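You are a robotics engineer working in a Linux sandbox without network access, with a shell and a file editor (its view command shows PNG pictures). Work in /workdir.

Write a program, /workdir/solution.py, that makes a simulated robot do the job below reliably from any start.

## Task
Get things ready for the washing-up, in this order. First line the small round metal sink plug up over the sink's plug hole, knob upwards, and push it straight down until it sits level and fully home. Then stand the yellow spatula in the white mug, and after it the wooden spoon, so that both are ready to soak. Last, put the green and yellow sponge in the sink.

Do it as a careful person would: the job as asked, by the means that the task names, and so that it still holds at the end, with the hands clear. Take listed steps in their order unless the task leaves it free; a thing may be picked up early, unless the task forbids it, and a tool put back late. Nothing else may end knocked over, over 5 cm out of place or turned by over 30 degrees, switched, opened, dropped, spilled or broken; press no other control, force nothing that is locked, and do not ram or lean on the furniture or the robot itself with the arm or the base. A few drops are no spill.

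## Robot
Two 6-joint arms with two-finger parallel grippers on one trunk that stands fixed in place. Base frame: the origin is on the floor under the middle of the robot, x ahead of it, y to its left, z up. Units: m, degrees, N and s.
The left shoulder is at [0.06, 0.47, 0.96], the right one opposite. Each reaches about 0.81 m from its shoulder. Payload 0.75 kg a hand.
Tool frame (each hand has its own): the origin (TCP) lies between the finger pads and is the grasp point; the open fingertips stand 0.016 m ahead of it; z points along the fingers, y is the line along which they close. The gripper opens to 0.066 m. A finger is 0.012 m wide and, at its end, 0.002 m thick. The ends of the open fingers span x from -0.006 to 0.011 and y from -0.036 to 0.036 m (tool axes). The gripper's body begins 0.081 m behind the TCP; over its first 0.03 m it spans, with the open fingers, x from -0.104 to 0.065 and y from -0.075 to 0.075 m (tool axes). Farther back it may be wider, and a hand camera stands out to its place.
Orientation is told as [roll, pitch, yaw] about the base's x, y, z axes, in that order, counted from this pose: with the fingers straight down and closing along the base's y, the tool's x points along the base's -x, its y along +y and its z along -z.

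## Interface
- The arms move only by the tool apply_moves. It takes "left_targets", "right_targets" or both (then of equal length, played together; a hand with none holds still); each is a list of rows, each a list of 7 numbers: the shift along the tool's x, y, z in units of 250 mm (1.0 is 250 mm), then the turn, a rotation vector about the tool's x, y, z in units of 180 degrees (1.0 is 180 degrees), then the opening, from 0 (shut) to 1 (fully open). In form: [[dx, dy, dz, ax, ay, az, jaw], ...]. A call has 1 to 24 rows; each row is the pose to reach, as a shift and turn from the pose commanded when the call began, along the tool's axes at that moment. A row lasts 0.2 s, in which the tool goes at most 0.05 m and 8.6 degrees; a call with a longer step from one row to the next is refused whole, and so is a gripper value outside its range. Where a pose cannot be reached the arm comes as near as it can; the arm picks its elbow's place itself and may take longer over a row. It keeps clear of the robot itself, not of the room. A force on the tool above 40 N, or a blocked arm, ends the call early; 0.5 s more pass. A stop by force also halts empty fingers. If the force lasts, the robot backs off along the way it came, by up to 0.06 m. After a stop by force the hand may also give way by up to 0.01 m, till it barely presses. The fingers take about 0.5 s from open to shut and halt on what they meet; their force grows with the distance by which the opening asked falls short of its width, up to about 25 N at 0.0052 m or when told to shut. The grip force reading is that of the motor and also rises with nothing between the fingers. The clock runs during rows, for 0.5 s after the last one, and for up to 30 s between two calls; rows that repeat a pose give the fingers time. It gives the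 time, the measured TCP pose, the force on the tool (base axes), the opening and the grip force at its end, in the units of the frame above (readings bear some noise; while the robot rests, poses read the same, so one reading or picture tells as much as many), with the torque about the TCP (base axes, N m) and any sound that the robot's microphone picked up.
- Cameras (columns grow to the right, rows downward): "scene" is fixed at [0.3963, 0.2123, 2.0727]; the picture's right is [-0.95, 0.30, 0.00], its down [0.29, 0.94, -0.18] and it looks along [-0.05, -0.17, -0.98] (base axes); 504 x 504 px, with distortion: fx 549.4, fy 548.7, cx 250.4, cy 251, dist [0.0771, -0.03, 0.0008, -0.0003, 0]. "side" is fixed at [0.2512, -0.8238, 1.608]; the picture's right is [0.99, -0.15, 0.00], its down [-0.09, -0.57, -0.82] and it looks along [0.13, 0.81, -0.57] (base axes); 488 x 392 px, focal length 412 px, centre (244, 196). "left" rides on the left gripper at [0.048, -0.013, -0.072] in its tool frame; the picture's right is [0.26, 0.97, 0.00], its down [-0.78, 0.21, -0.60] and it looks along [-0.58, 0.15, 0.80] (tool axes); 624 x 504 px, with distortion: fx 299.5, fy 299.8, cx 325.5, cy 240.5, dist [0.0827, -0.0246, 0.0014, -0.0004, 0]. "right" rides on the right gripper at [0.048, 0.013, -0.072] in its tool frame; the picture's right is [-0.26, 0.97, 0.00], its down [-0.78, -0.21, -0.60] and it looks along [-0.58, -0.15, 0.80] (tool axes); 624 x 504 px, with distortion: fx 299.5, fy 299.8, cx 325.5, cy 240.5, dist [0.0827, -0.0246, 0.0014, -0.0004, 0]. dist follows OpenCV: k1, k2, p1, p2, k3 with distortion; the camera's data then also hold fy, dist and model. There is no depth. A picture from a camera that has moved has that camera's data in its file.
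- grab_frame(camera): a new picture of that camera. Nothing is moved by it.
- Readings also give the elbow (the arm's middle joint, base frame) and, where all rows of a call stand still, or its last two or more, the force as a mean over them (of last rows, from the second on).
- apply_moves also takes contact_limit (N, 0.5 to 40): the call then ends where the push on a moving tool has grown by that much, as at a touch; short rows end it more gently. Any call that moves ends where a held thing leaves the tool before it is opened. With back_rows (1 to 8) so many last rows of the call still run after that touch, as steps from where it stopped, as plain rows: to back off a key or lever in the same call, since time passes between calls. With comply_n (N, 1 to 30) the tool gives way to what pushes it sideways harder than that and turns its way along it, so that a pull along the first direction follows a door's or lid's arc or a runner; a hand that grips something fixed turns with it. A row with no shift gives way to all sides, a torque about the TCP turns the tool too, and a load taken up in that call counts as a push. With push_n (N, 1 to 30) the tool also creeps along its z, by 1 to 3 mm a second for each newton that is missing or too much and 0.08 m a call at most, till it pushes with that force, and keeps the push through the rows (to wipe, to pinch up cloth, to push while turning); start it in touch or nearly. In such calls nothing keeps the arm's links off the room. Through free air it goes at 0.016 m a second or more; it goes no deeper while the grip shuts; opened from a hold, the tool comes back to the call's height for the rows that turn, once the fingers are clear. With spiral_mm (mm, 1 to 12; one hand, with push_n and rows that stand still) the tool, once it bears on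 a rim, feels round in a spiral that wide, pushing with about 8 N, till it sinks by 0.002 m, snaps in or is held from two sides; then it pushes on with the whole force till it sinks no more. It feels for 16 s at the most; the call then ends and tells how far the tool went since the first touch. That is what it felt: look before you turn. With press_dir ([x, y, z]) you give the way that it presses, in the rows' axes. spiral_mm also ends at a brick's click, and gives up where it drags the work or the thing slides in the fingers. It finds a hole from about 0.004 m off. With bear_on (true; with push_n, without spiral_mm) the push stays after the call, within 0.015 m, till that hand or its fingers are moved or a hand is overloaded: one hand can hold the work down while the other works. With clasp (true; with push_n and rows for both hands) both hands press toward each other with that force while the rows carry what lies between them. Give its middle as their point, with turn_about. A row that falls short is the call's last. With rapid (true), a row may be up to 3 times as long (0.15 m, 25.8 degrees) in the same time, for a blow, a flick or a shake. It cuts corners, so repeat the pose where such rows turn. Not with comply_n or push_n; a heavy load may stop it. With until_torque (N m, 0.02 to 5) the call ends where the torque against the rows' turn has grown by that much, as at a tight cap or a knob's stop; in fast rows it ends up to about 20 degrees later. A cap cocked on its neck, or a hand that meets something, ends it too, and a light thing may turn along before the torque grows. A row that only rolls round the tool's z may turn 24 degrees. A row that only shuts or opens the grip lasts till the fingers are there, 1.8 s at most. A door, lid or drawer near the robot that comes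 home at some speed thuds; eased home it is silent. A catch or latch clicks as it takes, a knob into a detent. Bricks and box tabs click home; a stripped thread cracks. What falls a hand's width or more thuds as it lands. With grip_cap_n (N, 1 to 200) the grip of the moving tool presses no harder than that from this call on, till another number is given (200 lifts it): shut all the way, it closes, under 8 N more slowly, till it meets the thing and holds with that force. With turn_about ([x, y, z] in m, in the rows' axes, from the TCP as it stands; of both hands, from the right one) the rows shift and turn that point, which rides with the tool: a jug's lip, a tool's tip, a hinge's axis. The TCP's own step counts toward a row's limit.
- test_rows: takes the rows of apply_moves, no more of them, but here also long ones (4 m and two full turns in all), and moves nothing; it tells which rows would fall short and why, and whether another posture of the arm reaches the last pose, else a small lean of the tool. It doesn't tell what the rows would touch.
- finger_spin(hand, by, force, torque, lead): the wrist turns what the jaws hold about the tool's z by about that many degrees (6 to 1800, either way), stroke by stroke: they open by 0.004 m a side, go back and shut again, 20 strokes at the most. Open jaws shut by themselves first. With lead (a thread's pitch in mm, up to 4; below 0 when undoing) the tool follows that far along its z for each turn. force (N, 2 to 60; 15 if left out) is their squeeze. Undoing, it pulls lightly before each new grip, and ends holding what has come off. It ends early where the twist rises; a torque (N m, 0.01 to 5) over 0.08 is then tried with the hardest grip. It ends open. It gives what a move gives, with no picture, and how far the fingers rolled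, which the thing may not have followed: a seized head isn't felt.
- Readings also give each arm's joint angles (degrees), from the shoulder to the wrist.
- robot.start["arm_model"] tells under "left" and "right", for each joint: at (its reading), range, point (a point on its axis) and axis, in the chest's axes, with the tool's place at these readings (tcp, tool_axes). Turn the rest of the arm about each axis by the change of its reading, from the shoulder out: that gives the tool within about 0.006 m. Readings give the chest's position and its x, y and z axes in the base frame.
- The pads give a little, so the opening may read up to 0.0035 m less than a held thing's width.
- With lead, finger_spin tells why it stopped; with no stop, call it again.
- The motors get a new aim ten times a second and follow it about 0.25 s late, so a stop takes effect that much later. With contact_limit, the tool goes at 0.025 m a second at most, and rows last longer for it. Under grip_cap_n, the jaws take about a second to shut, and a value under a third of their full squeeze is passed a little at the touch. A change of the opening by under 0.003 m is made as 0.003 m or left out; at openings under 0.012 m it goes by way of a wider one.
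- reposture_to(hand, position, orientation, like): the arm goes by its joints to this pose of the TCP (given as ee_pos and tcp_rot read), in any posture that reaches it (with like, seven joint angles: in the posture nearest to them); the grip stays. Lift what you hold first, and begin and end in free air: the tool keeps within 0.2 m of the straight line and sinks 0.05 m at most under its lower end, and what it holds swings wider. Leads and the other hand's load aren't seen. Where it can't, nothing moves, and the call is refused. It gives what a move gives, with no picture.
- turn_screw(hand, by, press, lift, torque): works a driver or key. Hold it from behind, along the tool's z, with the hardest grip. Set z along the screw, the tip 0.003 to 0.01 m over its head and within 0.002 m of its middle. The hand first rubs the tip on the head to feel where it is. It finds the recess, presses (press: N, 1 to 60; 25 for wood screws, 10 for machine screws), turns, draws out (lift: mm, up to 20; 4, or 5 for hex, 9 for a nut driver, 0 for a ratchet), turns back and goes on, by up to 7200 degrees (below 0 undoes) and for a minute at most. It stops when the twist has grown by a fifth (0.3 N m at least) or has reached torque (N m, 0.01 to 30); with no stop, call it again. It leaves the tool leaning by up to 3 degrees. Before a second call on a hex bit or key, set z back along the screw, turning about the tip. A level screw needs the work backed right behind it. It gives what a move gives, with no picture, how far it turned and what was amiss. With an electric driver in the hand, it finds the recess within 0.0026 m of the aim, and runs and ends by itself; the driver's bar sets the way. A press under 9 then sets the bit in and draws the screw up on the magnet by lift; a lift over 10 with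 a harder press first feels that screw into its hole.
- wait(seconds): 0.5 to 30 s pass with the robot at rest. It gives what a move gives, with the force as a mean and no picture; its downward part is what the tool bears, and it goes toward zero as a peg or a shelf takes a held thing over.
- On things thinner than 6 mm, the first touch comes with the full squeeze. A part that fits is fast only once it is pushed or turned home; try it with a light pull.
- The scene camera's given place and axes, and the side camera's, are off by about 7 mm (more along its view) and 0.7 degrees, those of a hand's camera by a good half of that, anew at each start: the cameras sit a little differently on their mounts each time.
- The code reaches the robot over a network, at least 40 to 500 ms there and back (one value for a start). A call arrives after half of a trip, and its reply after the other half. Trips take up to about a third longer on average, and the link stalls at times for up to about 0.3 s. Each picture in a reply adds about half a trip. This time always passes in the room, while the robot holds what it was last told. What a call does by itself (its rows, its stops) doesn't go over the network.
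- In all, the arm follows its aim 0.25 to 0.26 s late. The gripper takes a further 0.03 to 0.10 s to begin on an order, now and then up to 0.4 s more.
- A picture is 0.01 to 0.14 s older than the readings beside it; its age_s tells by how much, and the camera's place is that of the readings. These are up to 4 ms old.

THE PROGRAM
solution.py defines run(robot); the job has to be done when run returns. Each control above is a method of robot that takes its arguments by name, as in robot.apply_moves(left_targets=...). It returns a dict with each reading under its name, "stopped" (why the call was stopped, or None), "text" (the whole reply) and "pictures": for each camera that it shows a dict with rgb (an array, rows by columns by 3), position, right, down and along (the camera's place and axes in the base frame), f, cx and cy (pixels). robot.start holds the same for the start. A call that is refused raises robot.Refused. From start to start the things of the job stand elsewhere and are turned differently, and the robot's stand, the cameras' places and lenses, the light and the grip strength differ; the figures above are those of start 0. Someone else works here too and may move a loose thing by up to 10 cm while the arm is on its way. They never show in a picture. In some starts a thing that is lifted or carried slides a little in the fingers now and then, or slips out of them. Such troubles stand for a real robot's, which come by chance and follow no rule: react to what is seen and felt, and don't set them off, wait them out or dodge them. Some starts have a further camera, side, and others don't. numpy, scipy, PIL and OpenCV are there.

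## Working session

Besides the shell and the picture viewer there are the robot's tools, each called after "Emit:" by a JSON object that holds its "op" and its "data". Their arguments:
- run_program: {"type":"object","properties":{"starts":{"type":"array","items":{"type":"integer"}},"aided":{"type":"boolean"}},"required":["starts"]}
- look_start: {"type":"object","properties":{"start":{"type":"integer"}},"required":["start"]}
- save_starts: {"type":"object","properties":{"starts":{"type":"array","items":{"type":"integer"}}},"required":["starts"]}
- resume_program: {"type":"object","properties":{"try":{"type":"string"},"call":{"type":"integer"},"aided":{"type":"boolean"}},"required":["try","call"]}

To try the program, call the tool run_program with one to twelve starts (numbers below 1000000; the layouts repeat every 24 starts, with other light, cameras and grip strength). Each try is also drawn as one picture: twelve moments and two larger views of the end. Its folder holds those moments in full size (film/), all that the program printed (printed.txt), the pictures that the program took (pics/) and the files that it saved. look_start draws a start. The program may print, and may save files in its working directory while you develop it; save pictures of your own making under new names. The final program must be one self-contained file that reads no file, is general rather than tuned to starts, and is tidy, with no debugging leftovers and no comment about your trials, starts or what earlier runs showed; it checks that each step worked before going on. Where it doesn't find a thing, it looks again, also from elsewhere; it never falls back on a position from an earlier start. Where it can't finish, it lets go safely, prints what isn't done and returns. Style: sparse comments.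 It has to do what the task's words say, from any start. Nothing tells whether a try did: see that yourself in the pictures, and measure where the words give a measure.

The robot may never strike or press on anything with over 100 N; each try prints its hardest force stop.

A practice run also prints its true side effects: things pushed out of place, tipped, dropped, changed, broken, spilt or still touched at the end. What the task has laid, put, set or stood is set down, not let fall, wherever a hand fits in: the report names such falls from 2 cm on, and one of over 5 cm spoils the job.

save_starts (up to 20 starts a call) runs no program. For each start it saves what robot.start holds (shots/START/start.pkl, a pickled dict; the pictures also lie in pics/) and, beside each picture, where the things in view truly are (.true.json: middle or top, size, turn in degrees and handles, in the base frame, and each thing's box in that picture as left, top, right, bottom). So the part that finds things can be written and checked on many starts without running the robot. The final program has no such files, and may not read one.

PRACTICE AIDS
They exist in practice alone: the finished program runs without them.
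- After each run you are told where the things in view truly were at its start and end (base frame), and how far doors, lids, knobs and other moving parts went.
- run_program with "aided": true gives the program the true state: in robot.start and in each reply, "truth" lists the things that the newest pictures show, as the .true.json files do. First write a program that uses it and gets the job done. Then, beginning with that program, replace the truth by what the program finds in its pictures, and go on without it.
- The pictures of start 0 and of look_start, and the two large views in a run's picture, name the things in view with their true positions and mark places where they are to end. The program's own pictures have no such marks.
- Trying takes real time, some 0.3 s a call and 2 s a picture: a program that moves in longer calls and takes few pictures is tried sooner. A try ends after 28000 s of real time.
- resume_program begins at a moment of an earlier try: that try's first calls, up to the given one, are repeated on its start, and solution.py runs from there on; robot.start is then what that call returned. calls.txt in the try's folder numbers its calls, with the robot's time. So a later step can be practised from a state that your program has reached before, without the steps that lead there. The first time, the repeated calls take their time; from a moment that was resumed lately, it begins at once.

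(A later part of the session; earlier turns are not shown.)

```bash
cd /workdir; cat mk.sh; wc -l src/*; cat src/a_core.py
```

```text
#!/bin/bash
cat src/a_core.py src/b_see.py src/c_room.py src/d_job.py src/e_steps.py "$@" > solution.py; python3 -m py_compile solution.py
   555 src/a_core.py
   305 src/b_see.py
    37 src/base0.py
    60 src/bk.py
    59 src/c_room.py
   217 src/d_job.py
    71 src/dev.py
   360 src/e_steps.py
    19 src/exp1.py
    15 src/exp10.py
    26 src/exp11.py
    34 src/exp2.py
    26 src/exp3.py
    29 src/exp4.py
    41 src/exp5.py
    17 src/exp6.py
    13 src/exp7.py
    32 src/exp8.py
    19 src/exp9.py
    23 src/kin0.py
    68 src/vis0.py
  2026 total
"""Plug the sink, stand the spatula and the spoon in the mug, put the sponge in the sink.

All places are kept in the frame of the scene camera's picture of the worktop. The hand cameras
are tied to it by the grain of the stone, and to the fingers by their outline.
"""
from itertools import product

import cv2
import numpy as np
from scipy.linalg import block_diag
from scipy.optimize import least_squares
from scipy.spatial.transform import Rotation

TOP = 0.910
FLOOR = 0.740
BOTTOM, RIM = TOP + 0.008, TOP + 0.095
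UP = np.array([0.0, 0.0, 1.0])
rad = np.radians
norm = np.linalg.norm


class Trouble(Exception):
    pass


# ---------------------------------------------------------------- geometry

def turn(v):
    return cv2.Rodrigues(np.asarray(v, float))[0]


def turn_of(R):
    return Rotation.from_matrix(R).as_rotvec()


def rz(a):
    c, s = np.cos(a), np.sin(a)
    return np.array([[c, -s, 0], [s, c, 0], [0, 0, 1]])


def ry(a):
    c, s = np.cos(a), np.sin(a)
    return np.array([[c, 0, s], [0, 1, 0], [-s, 0, c]])


def aim(yaw, tilt=0.0):
    """Tool axes with the fingers tilted from straight down toward the heading yaw."""
    return rz(yaw) @ ry(np.pi - tilt)


def heading(a):
    return np.array([np.cos(a), np.sin(a), 0.0])


def bearing(v):
    return np.arctan2(v[1], v[0])


def wrap(a):
    return (a + np.pi) % (2 * np.pi) - np.pi


def unit(v):
    return v / (norm(v, axis=-1, keepdims=True) + 1e-12)


def cross(a, b):
    return a[..., [1, 2, 0]] * b[..., [2, 0, 1]] - a[..., [2, 0, 1]] * b[..., [1, 2, 0]]


def at(p, z):
    return np.array([p[0], p[1], z])


def sample(img, uv):
    uv = np.asarray(uv, np.float32)
    flat = uv.reshape(-1, 2)
    rows = np.pad(flat, ((0, -len(flat) % 512), (0, 0))).reshape(-1, 512, 2)
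    out = cv2.remap(img, rows, None, cv2.INTER_LINEAR, borderMode=cv2.BORDER_REPLICATE)
    return out.reshape((-1,) + img.shape[2:])[:len(flat)].reshape(uv.shape[:-1] + img.shape[2:])


def blur(img, sigma):
    return cv2.GaussianBlur(img.astype(np.float32), (0, 0), sigma)


# ---------------------------------------------------------------- cameras

class View:
    def __init__(self, pic):
        self.rgb = np.ascontiguousarray(pic["rgb"][..., :3])
        self.h, self.w = self.rgb.shape[:2]
        self.p = np.array(pic["position"], float)
        u, _, v = np.linalg.svd(np.array([pic["right"], pic["down"], pic["along"]], float).T)
        self.R = u @ v
        self.K = np.array([[pic["f"], 0, pic["cx"]], [0, pic.get("fy", pic["f"]), pic["cy"]], [0, 0, 1.0]])
        self.dist = np.array(pic.get("dist", np.zeros(5)), float)
        self.free = np.ones((self.h, self.w), np.float32)
        self.grey = blur(self.rgb.mean(2), 0.7)

    def project(self, P):
        Q = (np.asarray(P, float) - self.p) @ self.R
        z = np.maximum(Q[..., 2], 1e-4)
        x, y = Q[..., 0] / z, Q[..., 1] / z
        r2 = x * x + y * y
        shrink = np.sqrt(np.minimum(1, 2.6 / (r2 + 1e-12)))
        x, y, r2 = x * shrink, y * shrink, np.minimum(r2, 2.6)
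        k1, k2, p1, p2, k3 = self.dist
        g = 1 + r2 * (k1 + r2 * (k2 + r2 * k3))
        u = self.K[0, 0] * (x * g + 2 * p1 * x * y + p2 * (r2 + 2 * x * x)) + self.K[0, 2]
        v = self.K[1, 1] * (y * g + p1 * (r2 + 2 * y * y) + 2 * p2 * x * y) + self.K[1, 2]
        return np.stack([u, v], -1)

    def rays(self, uv):
        uv = np.asarray(uv, float).reshape(-1, 1, 2)
        n = cv2.undistortPointsIter(uv, self.K, self.dist, None, None, (3, 20, 1e-6)).reshape(-1, 2)
        return np.c_[n, np.ones(len(n))] @ self.R.T

    def sees(self, uv, margin=1):
        inside = ((uv[..., 0] >= margin) & (uv[..., 0] <= self.w - 1 - margin)
                  & (uv[..., 1] >= margin) & (uv[..., 1] <= self.h - 1 - margin))
        return inside & (sample(self.free, uv) > 0.9)

    def hide(self, P):
        cv2.fillConvexPoly(self.free, cv2.convexHull(np.round(self.project(P)).astype(np.int32)), 0)

    def plan(self, grid, z, img=None):
        """The picture as seen from above on the level z, and where it is valid."""
        uv = self.project(grid.points(z)).astype(np.float32)
        size = uv.shape[1::-1]
        fine = cv2.resize(uv, (size[0] * 3, size[1] * 3))
        out = cv2.remap(self.rgb if img is None else img, fine, None, cv2.INTER_LINEAR,
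                        borderMode=cv2.BORDER_REPLICATE)
        return cv2.resize(out, size, interpolation=cv2.INTER_AREA), self.sees(uv)


class Grid:
    def __init__(self, low, high, step):
        self.low, self.step = np.array(low[:2], float), step
        self.shape = tuple(int(n) for n in np.ceil((np.array(high[:2]) - self.low) / step))

    def points(self, z):
        i, j = np.indices(self.shape)
        return np.stack([self.low[0] + i * self.step, self.low[1] + j * self.step, np.full(self.shape, z)], -1)

    def place(self, ij):
        return self.low + np.asarray(ij) * self.step


def edge_points(img, uv, normal, reach, least, sign=1):
    """The strongest step of img along each normal; sign 0 takes steps of either sense."""
    s = np.arange(-reach - 1.5, reach + 1.6, 0.5)
    across, along = uv[:, None] + normal[:, None] * s[None, :, None], normal[:, None, ::-1] * [1, -1]
    line = sum(sample(img, across + t * along) for t in (-2, 0, 2)) / 3
    d = line[:, 2:] - line[:, :-2]
    sign = np.reshape(sign, (-1, 1))
    d = np.where(sign == 0, np.abs(d), d * sign)
    s = s[1:-1]
    k = (d * (1 - 0.3 * (s / (reach + 1)) ** 2))[:, 2:-2].argmax(1) + 2
    i = np.arange(len(k))
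    w = np.maximum(np.stack([d[i, k + j] for j in range(-2, 3)], 1), 0) ** 2
    off = s[k] + (w * np.arange(-2, 3) * 0.5).sum(1) / (w.sum(1) + 1e-9)
    return uv + normal * off[:, None], d[i, k] > least


def normals(view, P, T):
    uv = view.project(P)
    t = unit(view.project(P + 1e-4 * T) - uv)
    return uv, np.stack([-t[..., 1], t[..., 0]], -1)


def grain(img):
    g = np.log(img.astype(np.float32) + 12)
    return blur(g, 0.7) - blur(g, 3.5)


def speckle(plan):
    """How grainy a plan view is, in the direction in which it is least so."""
    g = np.log(plan.astype(np.float32).mean(2) + 12)
    return np.sqrt(np.maximum(cv2.cornerMinEigenVal(g, 5, ksize=3), 0))


def grain_matches(view, scene, grid, reach):
    """Pairs of worktop points: where the hand camera puts a patch, and where the scene camera does."""
    ref = grain(scene.plan(grid, TOP)[0])
    img, ok = view.plan(grid, TOP)
    h = 7
    ok &= norm(grid.points(TOP) - view.p, axis=-1) < 3.2 * (view.p[2] - TOP)
    ok = cv2.erode(ok.astype(np.uint8), np.ones((2 * h + 1, 2 * h + 1), np.uint8)) > 0
    ok &= cv2.blur((speckle(img) > 0.06).astype(np.float32), (2 * h + 3, 2 * h + 3)) > 0.93
    img = grain(img)
    m = h + reach
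    ok[:m], ok[-m - 1:], ok[:, :m], ok[:, -m - 1:] = False, False, False, False
    stride = int(np.clip(np.sqrt(ok.sum() / 260), 4, 12))
    pairs = []
    for i, j in np.argwhere(ok[::stride, ::stride]) * stride:
        c = cv2.matchTemplate(ref[i - m:i + m + 1, j - m:j + m + 1], img[i - h:i + h + 1, j - h:j + h + 1],
                              cv2.TM_CCOEFF_NORMED)
        _, best, _, (b, a) = cv2.minMaxLoc(c)
        if best < 0.5 or min(a, b) < 1 or max(a, b) >= 2 * reach:
            continue
        da = 0.5 * (c[a - 1, b] - c[a + 1, b]) / min(c[a - 1, b] + c[a + 1, b] - 2 * best, -1e-6)
        db = 0.5 * (c[a, b - 1] - c[a, b + 1]) / min(c[a, b - 1] + c[a, b + 1] - 2 * best, -1e-6)
        pairs.append([grid.place((i, j)), grid.place((i + a + da - reach, j + b + db - reach))])
    return np.array(pairs).reshape(-1, 2, 2), stride


def register(view, scene, tcp, cov):
    """Shift and turn (about tcp) that put the view in the scene's frame, and what is known of it."""
    p0, R0 = view.p, view.R
    middle = p0 + 0.1 * R0[:, 2]
    grid = Grid(middle - 0.27, middle + 0.27, 0.002)
    prior = np.linalg.cholesky(np.linalg.inv(cov)).T
    x = np.zeros(6)
    wide = 26 if np.sqrt(cov.diagonal()[:2].max()) > 0.006 else 10
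    for reach, tol in ((wide, 3.5), (5, 2.0), (3, 1.3)):
        pairs, stride = grain_matches(view, scene, grid, reach)
        keep = None
        if len(pairs) >= 14:
            keep = cv2.estimateAffine2D(pairs[:, 0] * 1000, pairs[:, 1] * 1000, ransacReprojThreshold=tol)[1]
        if keep is None or keep.sum() < max(14, 0.12 * len(pairs)):
            view.p, view.R = p0, R0
            return None
        pairs = pairs[keep.ravel() > 0]
        rays = (np.c_[pairs[:, 0], np.full(len(pairs), TOP)] - view.p) @ view.R @ R0.T
        sigma = 0.0004 * max(1.0, 12 / stride)

        def misfit(x):
            E = turn(x[3:])
            p, d = tcp + x[:3] + E @ (p0 - tcp), rays @ E.T
            e = (p + d * ((TOP - p[2]) / d[:, 2:]))[:, :2] - pairs[:, 1]
            return np.r_[e.ravel() / sigma, prior @ x]

        fit = least_squares(misfit, x, loss="soft_l1", x_scale=0.001)
        x = fit.x
        view.p, view.R = tcp + x[:3] + turn(x[3:]) @ (p0 - tcp), turn(x[3:]) @ R0
    if norm(prior @ x) > 9 or np.median(np.abs(fit.fun[:-6])) * sigma > 0.0006:
        view.p, view.R = p0, R0
        return None
    J = fit.jac[:-6]
    info = J.T @ J + np.diag([1 / 0.05 ** 2] * 3 + [1 / 0.2 ** 2] * 3)
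    return x + np.linalg.solve(info, prior.T @ prior @ x), np.linalg.inv(info)


# Outline of an open finger in the tool's axes: back edge, end, front edge.
FINGER = np.array([[[0.0155, 0.0508, -0.020], [0.0083, 0.0350, 0.016]],
                   [[0.0083, 0.0331, 0.016], [-0.0015, 0.0330, 0.016]],
                   [[-0.0015, 0.0330, 0.016], [-0.0255, 0.0397, -0.050]]])


def fit_mount(view):
    """Corrects a view that is given in the tool's axes by the outline of the open fingers."""
    P, T = [], []
    for side in (1, -1):
        for (a, b), t in zip(FINGER * [1, side, 1], (np.linspace(0.1, 0.9, 14), np.linspace(0.3, 0.8, 5),
                                                     np.linspace(0.1, 0.9, 14))):
            P += list(a + (b - a) * t[:, None])
            T += [unit(b - a) * side] * len(t)
    P, T = np.array(P), np.array(T)
    p0, R0 = view.p, view.R
    n = normals(view, P, T)[1]
    dark = blur(view.grey < 50, 3)
    span = np.arange(-13.5, 13.6, 1.5) / 1000
    shifts = np.stack(np.meshgrid(span, span, span), -1).reshape(-1, 3)
    uv = view.project(P - shifts[:, None])
    x = np.r_[shifts[(sample(dark, uv - 5 * n) - sample(dark, uv + 5 * n)).mean(1).argmax()], 0, 0, 0]

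    def outline(x):
        view.p, view.R = p0 + x[:3], turn(x[3:]) @ R0
        return normals(view, P, T)

    for reach in (12, 6, 3):
        uv, n = outline(x)
        e, ok = edge_points(view.grey, uv, n, reach, 5)
        ok &= view.sees(uv, reach) & (sample(view.grey, e - 4 * n) < 65)

        def misfit(x):
            uv, n = outline(x)
            return np.r_[((e - uv) * n).sum(1)[ok] / 0.3, x[:3] / 0.004, x[3:] / 0.005]

        fit = least_squares(misfit, x, loss="cauchy", f_scale=reach / 2, x_scale=0.001)
        x = fit.x
    outline(x)
    return (np.abs(fit.fun[:-6]) < 2.5).sum() >= 0.65 * len(P)


def finger_mask(view, width):
    """1 where the fingers don't hide the room; the view is given in the tool's axes."""
    free = np.ones((view.h, view.w), np.float32)
    shape = np.array([[0.0083, 0.033, 0.016], [0.0083, 0.035, 0.016], [-0.0015, 0.033, 0.016],
                      [0.0155, 0.051, -0.020], [0.024, 0.068, -0.045], [0.022, 0.036, -0.05],
                      [-0.0255, 0.0397, -0.05], [-0.036, 0.042, -0.08], [-0.03, 0.07, -0.08]])
    shape[:, 1] += (width - 0.066) / 2
    for side in (1, -1):
        S = shape * [1, side, 1]
        for a in S:
            for b in S:
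                t = np.linspace(0, 1, 6)[:, None]
                uv = view.project(np.r_[a + (b - a) * t, [S.mean(0)]])
                cv2.fillConvexPoly(free, cv2.convexHull(np.round(uv).astype(np.int32)), 0)
    return cv2.erode(free, np.ones((7, 7), np.uint8))


# ---------------------------------------------------------------- arms

OPEN = 0.066
UPPER, FORE, HAND, BEND = 0.3059, 0.300, 0.200, rad(11.3)
LOW = rad([-170, -100, 35, -168, 12, -171])
HIGH = rad([170, 67, 165, 168, 121, 171])
SMOOTH = np.array([0.001] * 3 + [0.005] * 3) ** 2


def softness(q):
    """How far each joint's aim stands from the joint under its weight, and by friction to either side."""
    a, b, c = np.sin([q[1] + BEND, q[1] + q[2], q[1] + q[2] + q[4]])
    return (rad([0, -0.83 * a - 0.89 * b - 0.27 * c, -0.06 * a - 0.25 * b - 0.07 * c, 0, 0, 0]),
            rad([0.17, 0.67 + 0.5 * abs(a), 0.42, 0.23, 0.12, 0.15]))


class Arm:
    """One arm. Joint angles are those read, mirrored on the left; poses are true ones."""

    def __init__(self, robot, hand, shared):
        self.robot, self.hand, self.shared = robot, hand, shared
        self.side = 1 if hand == "left" else -1
        self.sign = np.array([-1, 1, 1, -1, 1, -1.0]) if hand == "left" else np.ones(6)
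        self.shoulder = np.array(robot.start["arm_model"][hand]["point"][1]) + robot.start["chest position"]
        self.lead = np.zeros(6)
        self.jaw = 1.0
        self.thing = self.held = self.taken = None
        self.tone = None
        self.mount = None
        self.mounted = False
        self.fixes = []

    def read(self, name):
        return self.shared["reading"][f"{self.hand}_{name}"]

    def holds(self):
        if self.read("width") < 0.004 or self.jaw > 0:
            self.thing = None
        return self.thing is not None

    def load(self, q):
        if self.thing is None:
            return np.zeros((0, 4))
        p, R = self.pose(q)
        return self.thing.balls(p + R @ self.held[0], R @ self.held[1])

    @property
    def q(self):
        q = rad(np.delete(self.read("joint angles"), 2)) * self.sign
        p, _, axes, points = self.chain(q)
        J = cross(axes, p - points).T
        return q + J.T @ np.linalg.solve(J @ J.T + 0.01 * np.eye(3), self.read("ee_pos") - p)

    def chain(self, q):
        A = rz(q[0])
        elbow = self.shoulder + A @ ry(q[1] + BEND)[:, 2] * UPPER
        B = A @ ry(q[1] + q[2])
        wrist = elbow + B[:, 2] * FORE
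        C = B @ rz(q[3])
        R = C @ ry(q[4]) @ rz(q[5])
        axes = np.array([UP, A[:, 1], A[:, 1], B[:, 2], C[:, 1], R[:, 2]])
        return wrist + R[:, 2] * HAND, R, axes, np.array([self.shoulder, self.shoulder, elbow, wrist, wrist, wrist])

    def inverse(self, p, R):
        w = p - HAND * R[:, 2] - self.shoulder
        e = np.arccos(np.clip((w @ w - UPPER ** 2 - FORE ** 2) / (2 * UPPER * FORE), -1, 1))
        a = np.arctan2(norm(w[:2]), w[2]) - np.arctan2(FORE * np.sin(e), UPPER + FORE * np.cos(e))
        M = (rz(bearing(w)) @ ry(a + e)).T @ R
        return np.array([bearing(w), a - BEND, e + BEND, np.arctan2(M[1, 2], M[0, 2]),
                         np.arccos(np.clip(M[2, 2], -1, 1)), np.arctan2(M[2, 1], -M[2, 0])])

    # The error of the read pose: offsets of the joints and of the scene's frame, and a smooth rest.
    def causes(self, q):
        p, _, axes, points = self.chain(q)
        A = np.zeros((6, 14))
        A[:3, :6], A[3:, :6] = cross(axes, p - points).T, axes.T
        A[:3, 6:9] = np.eye(3)
        x, y, z = p - [0.4, 0, TOP]
        A[:, 9] = -y, x, 0, 0, 0, 1
        A[:3, 10] = x, y, z
        A[:2, 11], A[:2, 12] = (x, -y), (y, x)
        A[:, 13] = A[:, 1] * norm((p - self.shoulder)[:2])
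        return A * np.r_[rad([1.1, 0.7, 0.7, 2.5, 2.2, 2.2]), 0.014, 0.014, 0.003, 0.012, 0.01, 0.003, 0.003, 0.01]

    @staticmethod
    def nearness(qa, qb):
        return np.exp(-0.5 * np.sum(((qa - qb) / [0.7, 0.7, 0.7, 0.7, 0.7, 1.5]) ** 2, axis=-1))

    def kinship(self, qa, qb):
        return self.causes(qa) @ self.causes(qb).T + self.nearness(qa, qb) * np.diag(SMOOTH)

    def learn(self, q, error, cov):
        self.fixes = self.fixes[-24:] + [(q, error, cov + np.diag([0.0005 ** 2] * 3 + [0.002 ** 2] * 3))]
        self.postures = np.array([fix[0] for fix in self.fixes])
        A = np.vstack([self.causes(q) for q in self.postures])
        near = self.nearness(self.postures[:, None], self.postures)
        self.gain = np.linalg.inv(A @ A.T + np.kron(near, np.diag(SMOOTH)) + block_diag(*[f[2] for f in self.fixes]))
        weights = self.gain @ np.concatenate([fix[1] for fix in self.fixes])
        self.offsets, self.rests = A.T @ weights, weights.reshape(-1, 6) * SMOOTH

    def error(self, q):
        if not self.fixes:
            return np.zeros(6)
        return self.causes(q) @ self.offsets + self.nearness(self.postures, q) @ self.rests

    def doubt(self, q):
        cov = self.kinship(q, q) + np.diag([0.001 ** 2] * 3 + [0.004 ** 2] * 3)
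        if self.fixes:
            k = np.hstack([self.kinship(q, other) for other in self.postures])
            cov -= k @ self.gain @ k.T
        return cov

    def pose(self, q=None):
        q = self.q if q is None else q
        p, R = self.chain(q)[:2]
        e = self.error(q)
        return p + e[:3], turn(e[3:]) @ R

    def solve(self, p, R):
        q = self.inverse(p, R)
        for _ in range(2):
            e = self.error(q)
            q = self.inverse(p - e[:3], turn(-e[3:]) @ R)
        return q

    @staticmethod
    def spare(q):
        return min((q - LOW).min(), (HIGH - q).min())

    def call(self, name, **args):
        reply = getattr(self.robot, name)(**args)
        if "left_ee_pos" in reply:
            self.shared["reading"] = reply
        return reply

    def follow(self, path, pace=1.0, share=1.0):
        """Runs through joint angles, leading each joint by its friction; gives the reason of a stop."""
        path = np.array([self.q] + list(path))
        leads, mark, way = [self.lead], path[0].copy(), np.zeros(6)
        for q in path[1:]:
            moved = np.abs(q - mark) > rad(0.05)
            way = np.where(moved, np.sign(q - mark), way)
            stick = softness(q)[1]
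            leads.append(np.where(way == 0, leads[-1], way * np.clip(way * self.lead, share * stick, stick)))
            mark = np.where(moved, q, mark)
        aims = path + np.array(leads) + [softness(q)[0] for q in path]
        aimed = aims[0]
        poses = [self.chain(q)[:2] for q in aims]
        cost = np.cumsum([0] + [max(norm(b[0] - a[0]) / 0.04, norm(turn_of(a[1].T @ b[1])) / rad(7),
                                    np.abs(qb - qa).max() / rad(10), 1e-6)
                                for a, b, qa, qb in zip(poses, poses[1:], aims, aims[1:])]) / pace
        ease = np.array([0.0, 0.1, 0.4, 1.0])
        marks = np.r_[np.linspace(0, max(cost[-1] - 1, 0), int(np.ceil(max(cost[-1] - 1, 0))) + 1)[1:],
                      cost[-1] - min(cost[-1], 1) * ease[2::-1]]
        aims = np.stack([np.interp(marks, cost, column) for column in aims.T], 1)
        for part in np.array_split(aims, int(np.ceil(len(aims) / 24))):
            p0, R0 = self.chain(aimed)[:2]
            rows = [[*map(float, R0.T @ (p - p0) / 0.25), *map(float, turn_of(R0.T @ R) / np.pi), self.jaw]
                    for p, R in (self.chain(q)[:2] for q in part)]
            stop = self.call("apply_moves", **{self.hand + "_targets": rows})["stopped"]
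            if stop:
                self.lead = np.zeros(6)
                return stop
            aimed = part[-1]
        q = self.q
        sag, stick = softness(q)
        slid = (q - path[0]) * way > rad(0.08)
        self.lead = np.where(slid, way * stick, np.clip(aimed - q - sag, -stick, stick))
        return None

    def line(self, p, R, start=None):
        p0, R0 = start or self.pose()
        w = turn_of(R @ R0.T)
        n = int(max(1, norm(p - p0) / 0.015, norm(w) / rad(5)))
        return [self.solve(p0 + (p - p0) * t, turn(w * t) @ R0) for t in np.arange(1, n + 1) / n]

    def arc(self, q, start=None):
        q0 = self.q if start is None else start
        n = int(max(1, np.abs(q - q0).max() / rad(4)))
        return [q0 + (q - q0) * t for t in np.arange(1, n + 1) / n]

    def settle(self, p, R, tol):
        for _ in range(5):
            p1, R1 = self.pose()
            twisted = norm(turn_of(R1 @ R.T)) > rad(1.5)
            if norm(p1 - p) < tol and not twisted:
                break
            stop = self.follow([self.solve(p, R if twisted else R1)], share=0.6)
            if stop:
                return stop
        return None

    def go(self, p, R, pace=1.0, tol=None):
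        for _ in range(3):
            stop = self.follow(self.line(p, R), pace) or (tol and self.settle(p, R, tol))
            if not (stop and "left the tool" in stop and self.holds()):
                break
        return stop

    def shift(self, step, pace=1.0, tol=None):
        p, R = self.pose()
        return self.go(p + step, R, pace, tol)

    def lower(self, p, R, beyond):
        """Comes down to a pose, or onto what lies in the way just above it."""
        for _ in range(3):
            stop = self.go(p - beyond * UP, R, 0.4)
            if stop or self.pose()[0][2] < p[2] + 0.002:
                break
        return stop

    def nudge(self, step, shares):
        """Moves the aim alone, to press on something or to ease off."""
        row = self.pose()[1].T @ step / 0.25
        rows = [[*map(float, row * share), 0, 0, 0, self.jaw] for share in shares]
        return self.call("apply_moves", **{self.hand + "_targets": rows})["stopped"]

    def grip(self, width, force=200):
        self.jaw = float(np.clip(width / OPEN, 0, 1))
        for _ in range(4):
            before = self.read("width")
            self.call("apply_moves", grip_cap_n=force, **{self.hand + "_targets": [[0] * 6 + [self.jaw]] * 2})
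            if min(abs(self.read("width") - before), abs(self.read("width") - width)) < 0.002:
                break
        self.holds()
        return self.read("width")

    def look(self, fix=True):
        """A picture of the hand's camera, placed in the scene's frame."""
        self.call("wait", seconds=0.5)
        view = View(self.robot.grab_frame(camera=self.hand)["pictures"][self.hand])
        q = self.q
        if not self.mounted:
            p, R = self.chain(q)[:2]
            view.p, view.R = R.T @ (view.p - p), R.T @ view.R
            self.mount = view.p, view.R
            if self.read("width") > 0.0645 and fit_mount(view):
                self.mount, self.mounted = (view.p, view.R), True
        view.p, view.R = self.mount
        view.free = finger_mask(view, self.read("width"))
        p, R = self.pose(q)
        view.p, view.R, view.fixed = p + R @ self.mount[0], R @ self.mount[1], False
        if fix and self.mounted:
            found = register(view, self.shared["scene"], p, self.doubt(q))
            if found:
                x, cov = found
                p0, R0 = self.chain(q)[:2]
                self.learn(q, np.r_[p + x[:3] - p0, turn_of(turn(x[3:]) @ R @ R0.T)], cov)
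                view.fixed = True
        view.tool_R = view.R @ self.mount[1].T
        view.tool_p = view.p - view.tool_R @ self.mount[0]
        return view
```

```bash
cd /workdir; cat src/d_job.py src/dev.py
```

```text
# ---------------------------------------------------------------- looking and moving about

class Work:
    """Looking for things and moving among them."""

    def __init__(self, robot):
        self.robot = robot
        self.shared = {"reading": robot.start}
        self.left, self.right = Arm(robot, "left", self.shared), Arm(robot, "right", self.shared)
        self.places = {}
        self.room = None
        self.tone = None

    def other(self, arm):
        return self.right if arm is self.left else self.left

    def gauge(self, arm, but=(), coming=()):
        """A function that gives the clearance of the arm and its load, also from the other's coming postures."""
        width, other = arm.read("width"), self.other(arm)
        others = np.vstack([np.vstack(body(other, q, other.read("width")) + (other.load(q),))
                            for q in (other.q, *coming)])

        def clearance(q):
            balls = np.vstack(body(arm, q, width) + (arm.load(q),))
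            apart = (norm(balls[:, None, :3] - others[:, :3], axis=-1) - balls[:, 3:] - others[:, 3]).min()
            return min(self.room.above(balls), self.room.beside(balls, but), apart - 0.02)

        return clearance

    def route(self, arm, p, R):
        """The way to a pose with the most room, and by how much it falls short of enough."""
        clearance = self.gauge(arm)
        q0, q1 = arm.q, arm.solve(p, R)
        p0, R0 = arm.pose(q0)
        enough = 0.03 if arm.fixes else 0.055
        ends = clearance(q0) - 0.003, clearance(q1) - 0.003
        best = None, -1.0
        for rise, fall, draw in sorted(product((0, 0.06, 0.13, 0.21), (0, 0.06, 0.13, 0.21), (0, 0.6)), key=sum):
            a, b = (P + h * (UP - draw * unit(at(P - arm.shoulder, 0))) for P, h in ((p0, rise), (p, fall)))
            path = [q0] + (arm.line(a, R0, (p0, R0)) if rise else [])
            path += arm.arc(arm.solve(b, R), path[-1]) + (arm.line(p, R, (b, R)) if fall else [])
            if (min(map(arm.spare, path)) < min(0, arm.spare(q0)) - 0.01
                    or np.abs(np.diff(path, axis=0)).max() > rad(25)):
                continue
            gone = np.cumsum(np.r_[0, norm(np.diff([arm.chain(q)[0] for q in path], axis=0), axis=1)])
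            need = np.minimum(enough, np.minimum(ends[0] + 0.25 * gone, ends[1] + 0.25 * (gone[-1] - gone)))
            margin = 0.0
            for q, n in zip(path, need):
                margin = min(margin, clearance(q) - n)
                if margin < best[1]:
                    break
            if margin > best[1]:
                best = path[1:], margin
            if margin >= 0:
                break
        return best

    def travel(self, arm, p, R, tol=None):
        """Goes to a pose round what stands in the way; ends early if the load is lost."""
        laden = arm.holds()
        for _ in range(3):
            path, margin = self.route(arm, p, R)
            if margin < -0.02:
                break
            stop = arm.follow(path) or (tol and arm.settle(p, R, tol))
            if not stop or laden != arm.holds():
                return
        raise Trouble("no clear way for the " + arm.hand + " arm")

    def park(self, arm):
        p, R = np.array([0.24, 0.52 * arm.side, 1.12]), aim(0)
        if norm(arm.pose()[0] - p) < 0.03:
            return
        if self.room:
            self.travel(arm, p, R)
        else:
            arm.follow(arm.arc(arm.solve(p, R)))

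    def vantages(self, arm, target, turns, tilts, distances, off=22, coming=()):
        """Free poses from which the hand's camera has the target so many degrees off the fingers' direction."""
        clearance = self.gauge(arm, coming=coming)
        for distance, tilt, yaw in product(distances, tilts, turns):
            R = aim(bearing(target - arm.shoulder) + rad(yaw), rad(tilt))
            p = target - R @ (distance * ry(rad(-off))[:, 2] + [0.048, 0, -0.072])
            q = arm.solve(p, R)
            if arm.spare(q) > 0.1 and clearance(q) > (0.03 if arm.fixes else 0.06):
                yield p, R, q

    def overview(self):
        view = View(self.robot.grab_frame(camera="scene")["pictures"]["scene"])
        view.tone = self.tone
        for arm in (self.left, self.right):
            for ball in np.vstack(body(arm, arm.q, arm.read("width"))):
                u, v = view.project(ball[:3])
                cv2.circle(view.free, (int(u), int(v)), int(ball[3] * view.K[0, 0] / norm(ball[:3] - view.p)), 0, -1)
        return view

    def stone(self):
        return Grid(self.room.hole + [-0.33, 0.21, 0], self.room.hole + [0.1, 0.6, 0], 0.002)

    def look(self, arm, fix=True):
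        view = arm.look(fix)
        if arm.tone is None:
            arm.tone = stone_tone(view, self.stone())
        view.tone = self.tone if arm.tone is None else arm.tone
        return view

    def begin(self):
        for arm in (self.left, self.right):
            self.park(arm)
        for _ in range(3):
            self.left.call("wait", seconds=0.5)
            scene = self.shared["scene"] = self.overview()
            score, p, _ = HOLE.search(scene, Grid((0.35, -0.6), (0.9, 0.25), 0.002), FLOOR)
            if score > HOLE.least:
                break
        else:
            raise Trouble("the plug hole is not to be seen")
        self.room = Room(HOLE.refine(scene, p, 0, 0.0002)[0])
        self.tone = scene.tone = stone_tone(scene, self.stone())
        for thing in (MUG, SPONGE, SPATULA, SPOON, PLUG):
            self.spot(thing, scene)

    def calibrate(self, arm, count):
        """Learns the errors of the arm's readings from views of the open worktop."""
        target = at(self.room.hole + [-0.24, 0.3 if arm is self.right else 0.42, 0], TOP)
        tried = []
        for _ in range(count + 3):
            poses = [v for v in self.vantages(arm, target, (0, 35, -35, 70, -70), (15, 0, 30, 45), (0.27, 0.34))
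                     if all(norm(v[2] - q) > 0.1 for q in tried)]
            if len(arm.fixes) >= count or not poses:
                break
            p, R, q = max(poses, key=lambda v: arm.doubt(v[2]).trace()) if arm.fixes else poses[0]
            tried.append(q)
            self.travel(arm, p, R)
            self.look(arm)
        if len(arm.fixes) < 2:
            raise Trouble("the " + arm.hand + " camera can't be tied to the scene")

    def note(self, thing, p, angle):
        self.places[thing] = p, angle
        if thing is MUG:
            handle = [[*(p + r * heading(angle))[:2], 0.012, TOP, TOP + 0.085] for r in (0.05, 0.066)]
            posts = [[p[0], p[1], 0.041, TOP, RIM]] + handle
        elif thing is PLUG:
            posts = [[p[0], p[1], 0.034, p[2], p[2] + 0.01], [p[0], p[1], 0.01, p[2], p[2] + 0.028]]
        else:
            top = p[2] + thing.height + thing.thick + 0.003
            posts = [[x, y, r, p[2], top] for x, y, _, r in thing.balls(p, rz(angle))]
        self.room.loose[thing] = np.array(posts)

    def forget(self, thing):
        self.places.pop(thing, None)
        self.room.loose.pop(thing, None)

    def spot(self, thing, view, near=None):
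        """Looks for a thing in one view, round a place or anywhere on the worktop and in the sink."""
        hole, span = self.room.hole, thing.length / 2 + 0.02
        if near is None:
            grid = Grid(hole + [-0.36 - span, -0.55, 0], hole + [0.25, 0.62 + span, 0], thing.step)
        else:
            grid = Grid(near - 0.14 - span, near + 0.14 + span, thing.step)
        P, found = grid.points(0), []
        close = np.ones(grid.shape, bool) if near is None else norm(P - at(near, 0), axis=-1) < 0.14
        if thing is PLUG:
            close &= norm(P - at(hole, 0), axis=-1) > 0.015
            if MUG in self.places:
                close &= norm(P - at(self.places[MUG][0], 0), axis=-1) > 0.06
        for z, allowed in ((TOP, self.room.on_top(P)), (FLOOR, self.room.inset(P) > 0.01)):
            if (allowed & close).any() and (near is None or abs(near[2] - z) < 0.05):
                found.append(thing.search(view, grid, z, allowed & close))
        score, p, angle = max(found, key=lambda f: f[0], default=(0, None, None))
        if score < thing.least:
            return False
        fine, turned, fits, seen = thing.refine(view, p, angle, 0.0002)
        if seen < 0.7:
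            return False
        if norm(fine - p) < 0.012 and fits > 0.3:
            p, angle = fine, turned
        self.note(thing, p, handle_side(view, p) if thing is MUG else angle)
        return True

    def confirm(self, thing, view, slack=0.001):
        """Measures a thing anew where it was last seen; part of it may be hidden."""
        old, angle = self.places[thing]
        span = thing.length / 2 + 0.045
        grid = Grid(old - span, old + span, 0.002)
        score, p, angle = thing.search(view, grid, old[2], norm(grid.points(old[2]) - old, axis=-1) < 0.02, angle)
        fine, angle, fits, seen = thing.refine(view, p, angle, slack)
        if score < 0.85 * thing.least * max(seen, 0.6) or fits < 0.3 or norm(fine - p) > 0.012:
            return False
        self.note(thing, fine if isinstance(thing, Round) else at(fine, old[2]), angle)
        return True

    def find(self, thing, arm):
        """Looks for a thing from above, then with the arms out of the way, then with a hand's camera."""
        for parked in (False, True):
            if parked:
                self.park(self.other(arm))
                self.park(arm)
            scene = self.overview()
            if thing in self.places and self.spot(thing, scene, self.places[thing][0]):
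                return
            if parked and self.spot(thing, scene):
                return
        eye = self.other(arm) if arm.holds() else arm
        eye.grip(OPEN)
        for x, y, z in ((-0.22, 0.3, TOP), (-0.22, 0.5, TOP), (-0.28, 0.1, TOP), (-0.28, -0.12, TOP), (-0.05, 0, FLOOR)):
            target = at(self.room.hole + [x, y, 0], z)
            pose = next(self.vantages(eye, target, (0, 30, -30), (15, 30, 45), (0.34, 0.4)), None)
            if pose:
                self.travel(eye, *pose[:2])
                if self.spot(thing, self.look(eye)):
                    return
        raise Trouble("the " + thing.name + " is not to be seen")

# ---- dev hooks
import pickle as _pk, os as _os, time as _time
np.set_printoptions(precision=4, suppress=True, linewidth=200)
_LOG=open('log.txt','w'); _VIEWS=[]; _W=[]
def log(*a): print(*a,file=_LOG,flush=True)
def keep(tag,v):
    d=dict(v.__dict__); d.pop('grey',None); d['free']=np.packbits(d['free']>0.5); d['tag']=tag; d['rgb']=cv2.imencode('.png',v.rgb)[1]
    _pk.dump(d,open(f'view_{len(_VIEWS):03d}.pkl','wb')); _VIEWS.append(tag); return len(_VIEWS)-1
def _truth(r):
    for t in r.get('truth') or []:
        if t['name'] in ('kitchen sink plug hole','plug','spatula','wooden spoon','sponge','mug'):
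            k=(tuple(t.get('centre',t.get('top'))),t.get('yaw'),t.get('tilt'))
            if _TR.get(t['name'])!=k: _TR[t['name']]=k; log('      TRUE',t['name'],*k)
_TR={}
_look=Work.look
def _look2(self,arm,*a,**k):
    p0,R0=arm.pose(); v=_look(self,arm,*a,**k); v.q=arm.q; v.other=self.other(arm).pose(); v.held=(self.left.held,self.right.held); v.places={t.name:p for t,p in self.places.items()}; v.width=arm.read('width'); v.truth=dict(_TR)
    log('  view',keep(arm.hand,v),arm.hand,'t',self.shared['reading']['time'],'' if arm.mounted else 'UNMOUNTED','fixed',v.fixed,'tcp',v.tool_p,'innov',np.round((v.tool_p-p0)*1000,1),np.round(np.degrees(turn_of(v.tool_R@R0.T)),1)); return v
Work.look=_look2
_ov=Work.overview
def _ov2(self):
    if not _W:
        _W.append(self); g=self.robot.grab_frame
        def g2(**k): r=g(**k); _truth(r); return r
        try: self.robot.grab_frame=g2
        except Exception: pass
    v=_ov(self); v.places={t.name:p for t,p in self.places.items()}; v.truth=dict(_TR); log('  view',keep('scene',v),'scene'); return v
Work.overview=_ov2
_follow=Arm.follow
_MV=[]
def _follow2(self,path,*a,**k):
    path=list(path); q0=self.q; s=_follow(self,path,*a,**k); _MV.append(dict(hand=self.hand,q0=q0,goal=path[-1],n=len(path),q=self.q,F=self.read('contact_force'),T=self.read('ft_torque'),stop=s,t=self.shared['reading']['time'],shoulder=self.shoulder)); _pk.dump(_MV,open('mv.pkl','wb')); p,R=self.chain(path[-1])[:2]; p1,R1=self.chain(self.q)[:2]
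    log('    mv',self.hand[0],self.shared['reading']['time'],'n',len(path),'to',np.round(self.pose()[0],4),'err',np.round((p1-p)*1000,1),'%.1f'%np.degrees(norm(turn_of(R1@R.T))),'q',np.degrees(self.q).round().astype(int),'F',np.round(self.read('contact_force')).astype(int),'w',self.read('width'),s or '')
    return s
Arm.follow=_follow2
_call=Arm.call
def _call2(self,name,**a):
    r=_call(self,name,**a)
    for l in r.get('text','').split('\n'):
        if not l.startswith(('time','left','right','chest','truth','stops so far','(the force','force is')) and l.strip(): log('      |',l[:200])
    if r.get('stopped'): log('  STOP',self.hand,r['time'],r['stopped'])
    return r
Arm.call=_call2
def _wrap(cls,name,fmt):
    f=getattr(cls,name)
    def g(self,*a,**k):
        r=f(self,*a,**k); t=fmt(self,a,r)
        if t: log('  ',name,t)
        return r
    setattr(cls,name,g)
_deg=lambda a:'%.0f'%np.degrees(a) if a is not None else None
for _c in (Round,Plug,Long):
    _wrap(_c,'search',lambda s,a,r:'%s %.2f %s %s'%(s.name,r[0],r[1],_deg(r[2])))
for _c in (Round,Long):
    _wrap(_c,'refine',lambda s,a,r:'%s %s %s fits %.2f seen %.2f'%(s.name,r[0],_deg(r[1]),r[2],r[3]))
_wrap(Long,'in_air',lambda s,a,r:'%s %.2f tip %s up %s moved %s %.1f'%(s.name,r[2],s.axis(r[0],r[1],0.),-r[1][:,0],np.round(a[2].T@(r[0]-a[1])*1000,1),np.degrees(turn_of(a[2].T@r[1])[1])))
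_wrap(Long,'in_mug',lambda s,a,r:'%s %.2f tip %s lean %.0f toward %.0f'%(s.name,r[2],np.round((s.axis(r[0],r[1],0.)-a[1])*1000),np.degrees(np.arccos(-r[1][2,0])),np.degrees(bearing(-r[1][:,0]))))
_wrap(Arm,'grip',lambda s,a,r:'%s %s -> %s force %s'%(s.hand,a,r,s.read('grip_force')) if a[0]<0.06 else '')
_wrap(Arm,'nudge',lambda s,a,r:'%s F %s at %s'%(a[0],s.read('contact_force'),s.pose()[0]) if norm(a[0]) else '')
_wrap(Job,'choose',lambda s,a,r:'%s cost %.1f p %s tilt %.0f yaw %.0f open %s'%(a[1].name,r.cost,r.p,np.degrees(np.arccos(-r.R[2,2])),np.degrees(bearing(r.R[:,1])-np.pi/2),r.opening))
_wrap(Job,'plug_offset',lambda s,a,r:'%s %s'%(r[0],None if r[1] is None else np.round(r[1]*1000,1)))
_wrap(Plug,'match',lambda s,a,r:'%.2f %s span %s'%(r[0],r[1],a[2]) if a[2]!=0.008 else '')
_wrap(Work,'route',lambda s,a,r:'%s margin %.3f'%(a[0].hand,r[1]))
for _n in ('pick','seat','insert','stands','confirm','spot'):
    _wrap(Job,_n,lambda s,a,r:'=> %s'%r if r else '=> FAILED')

import atexit as _ae
_run=run
def run(robot):
    t=_time.process_time(); _run(robot); log('cpu',_time.process_time()-t)
```

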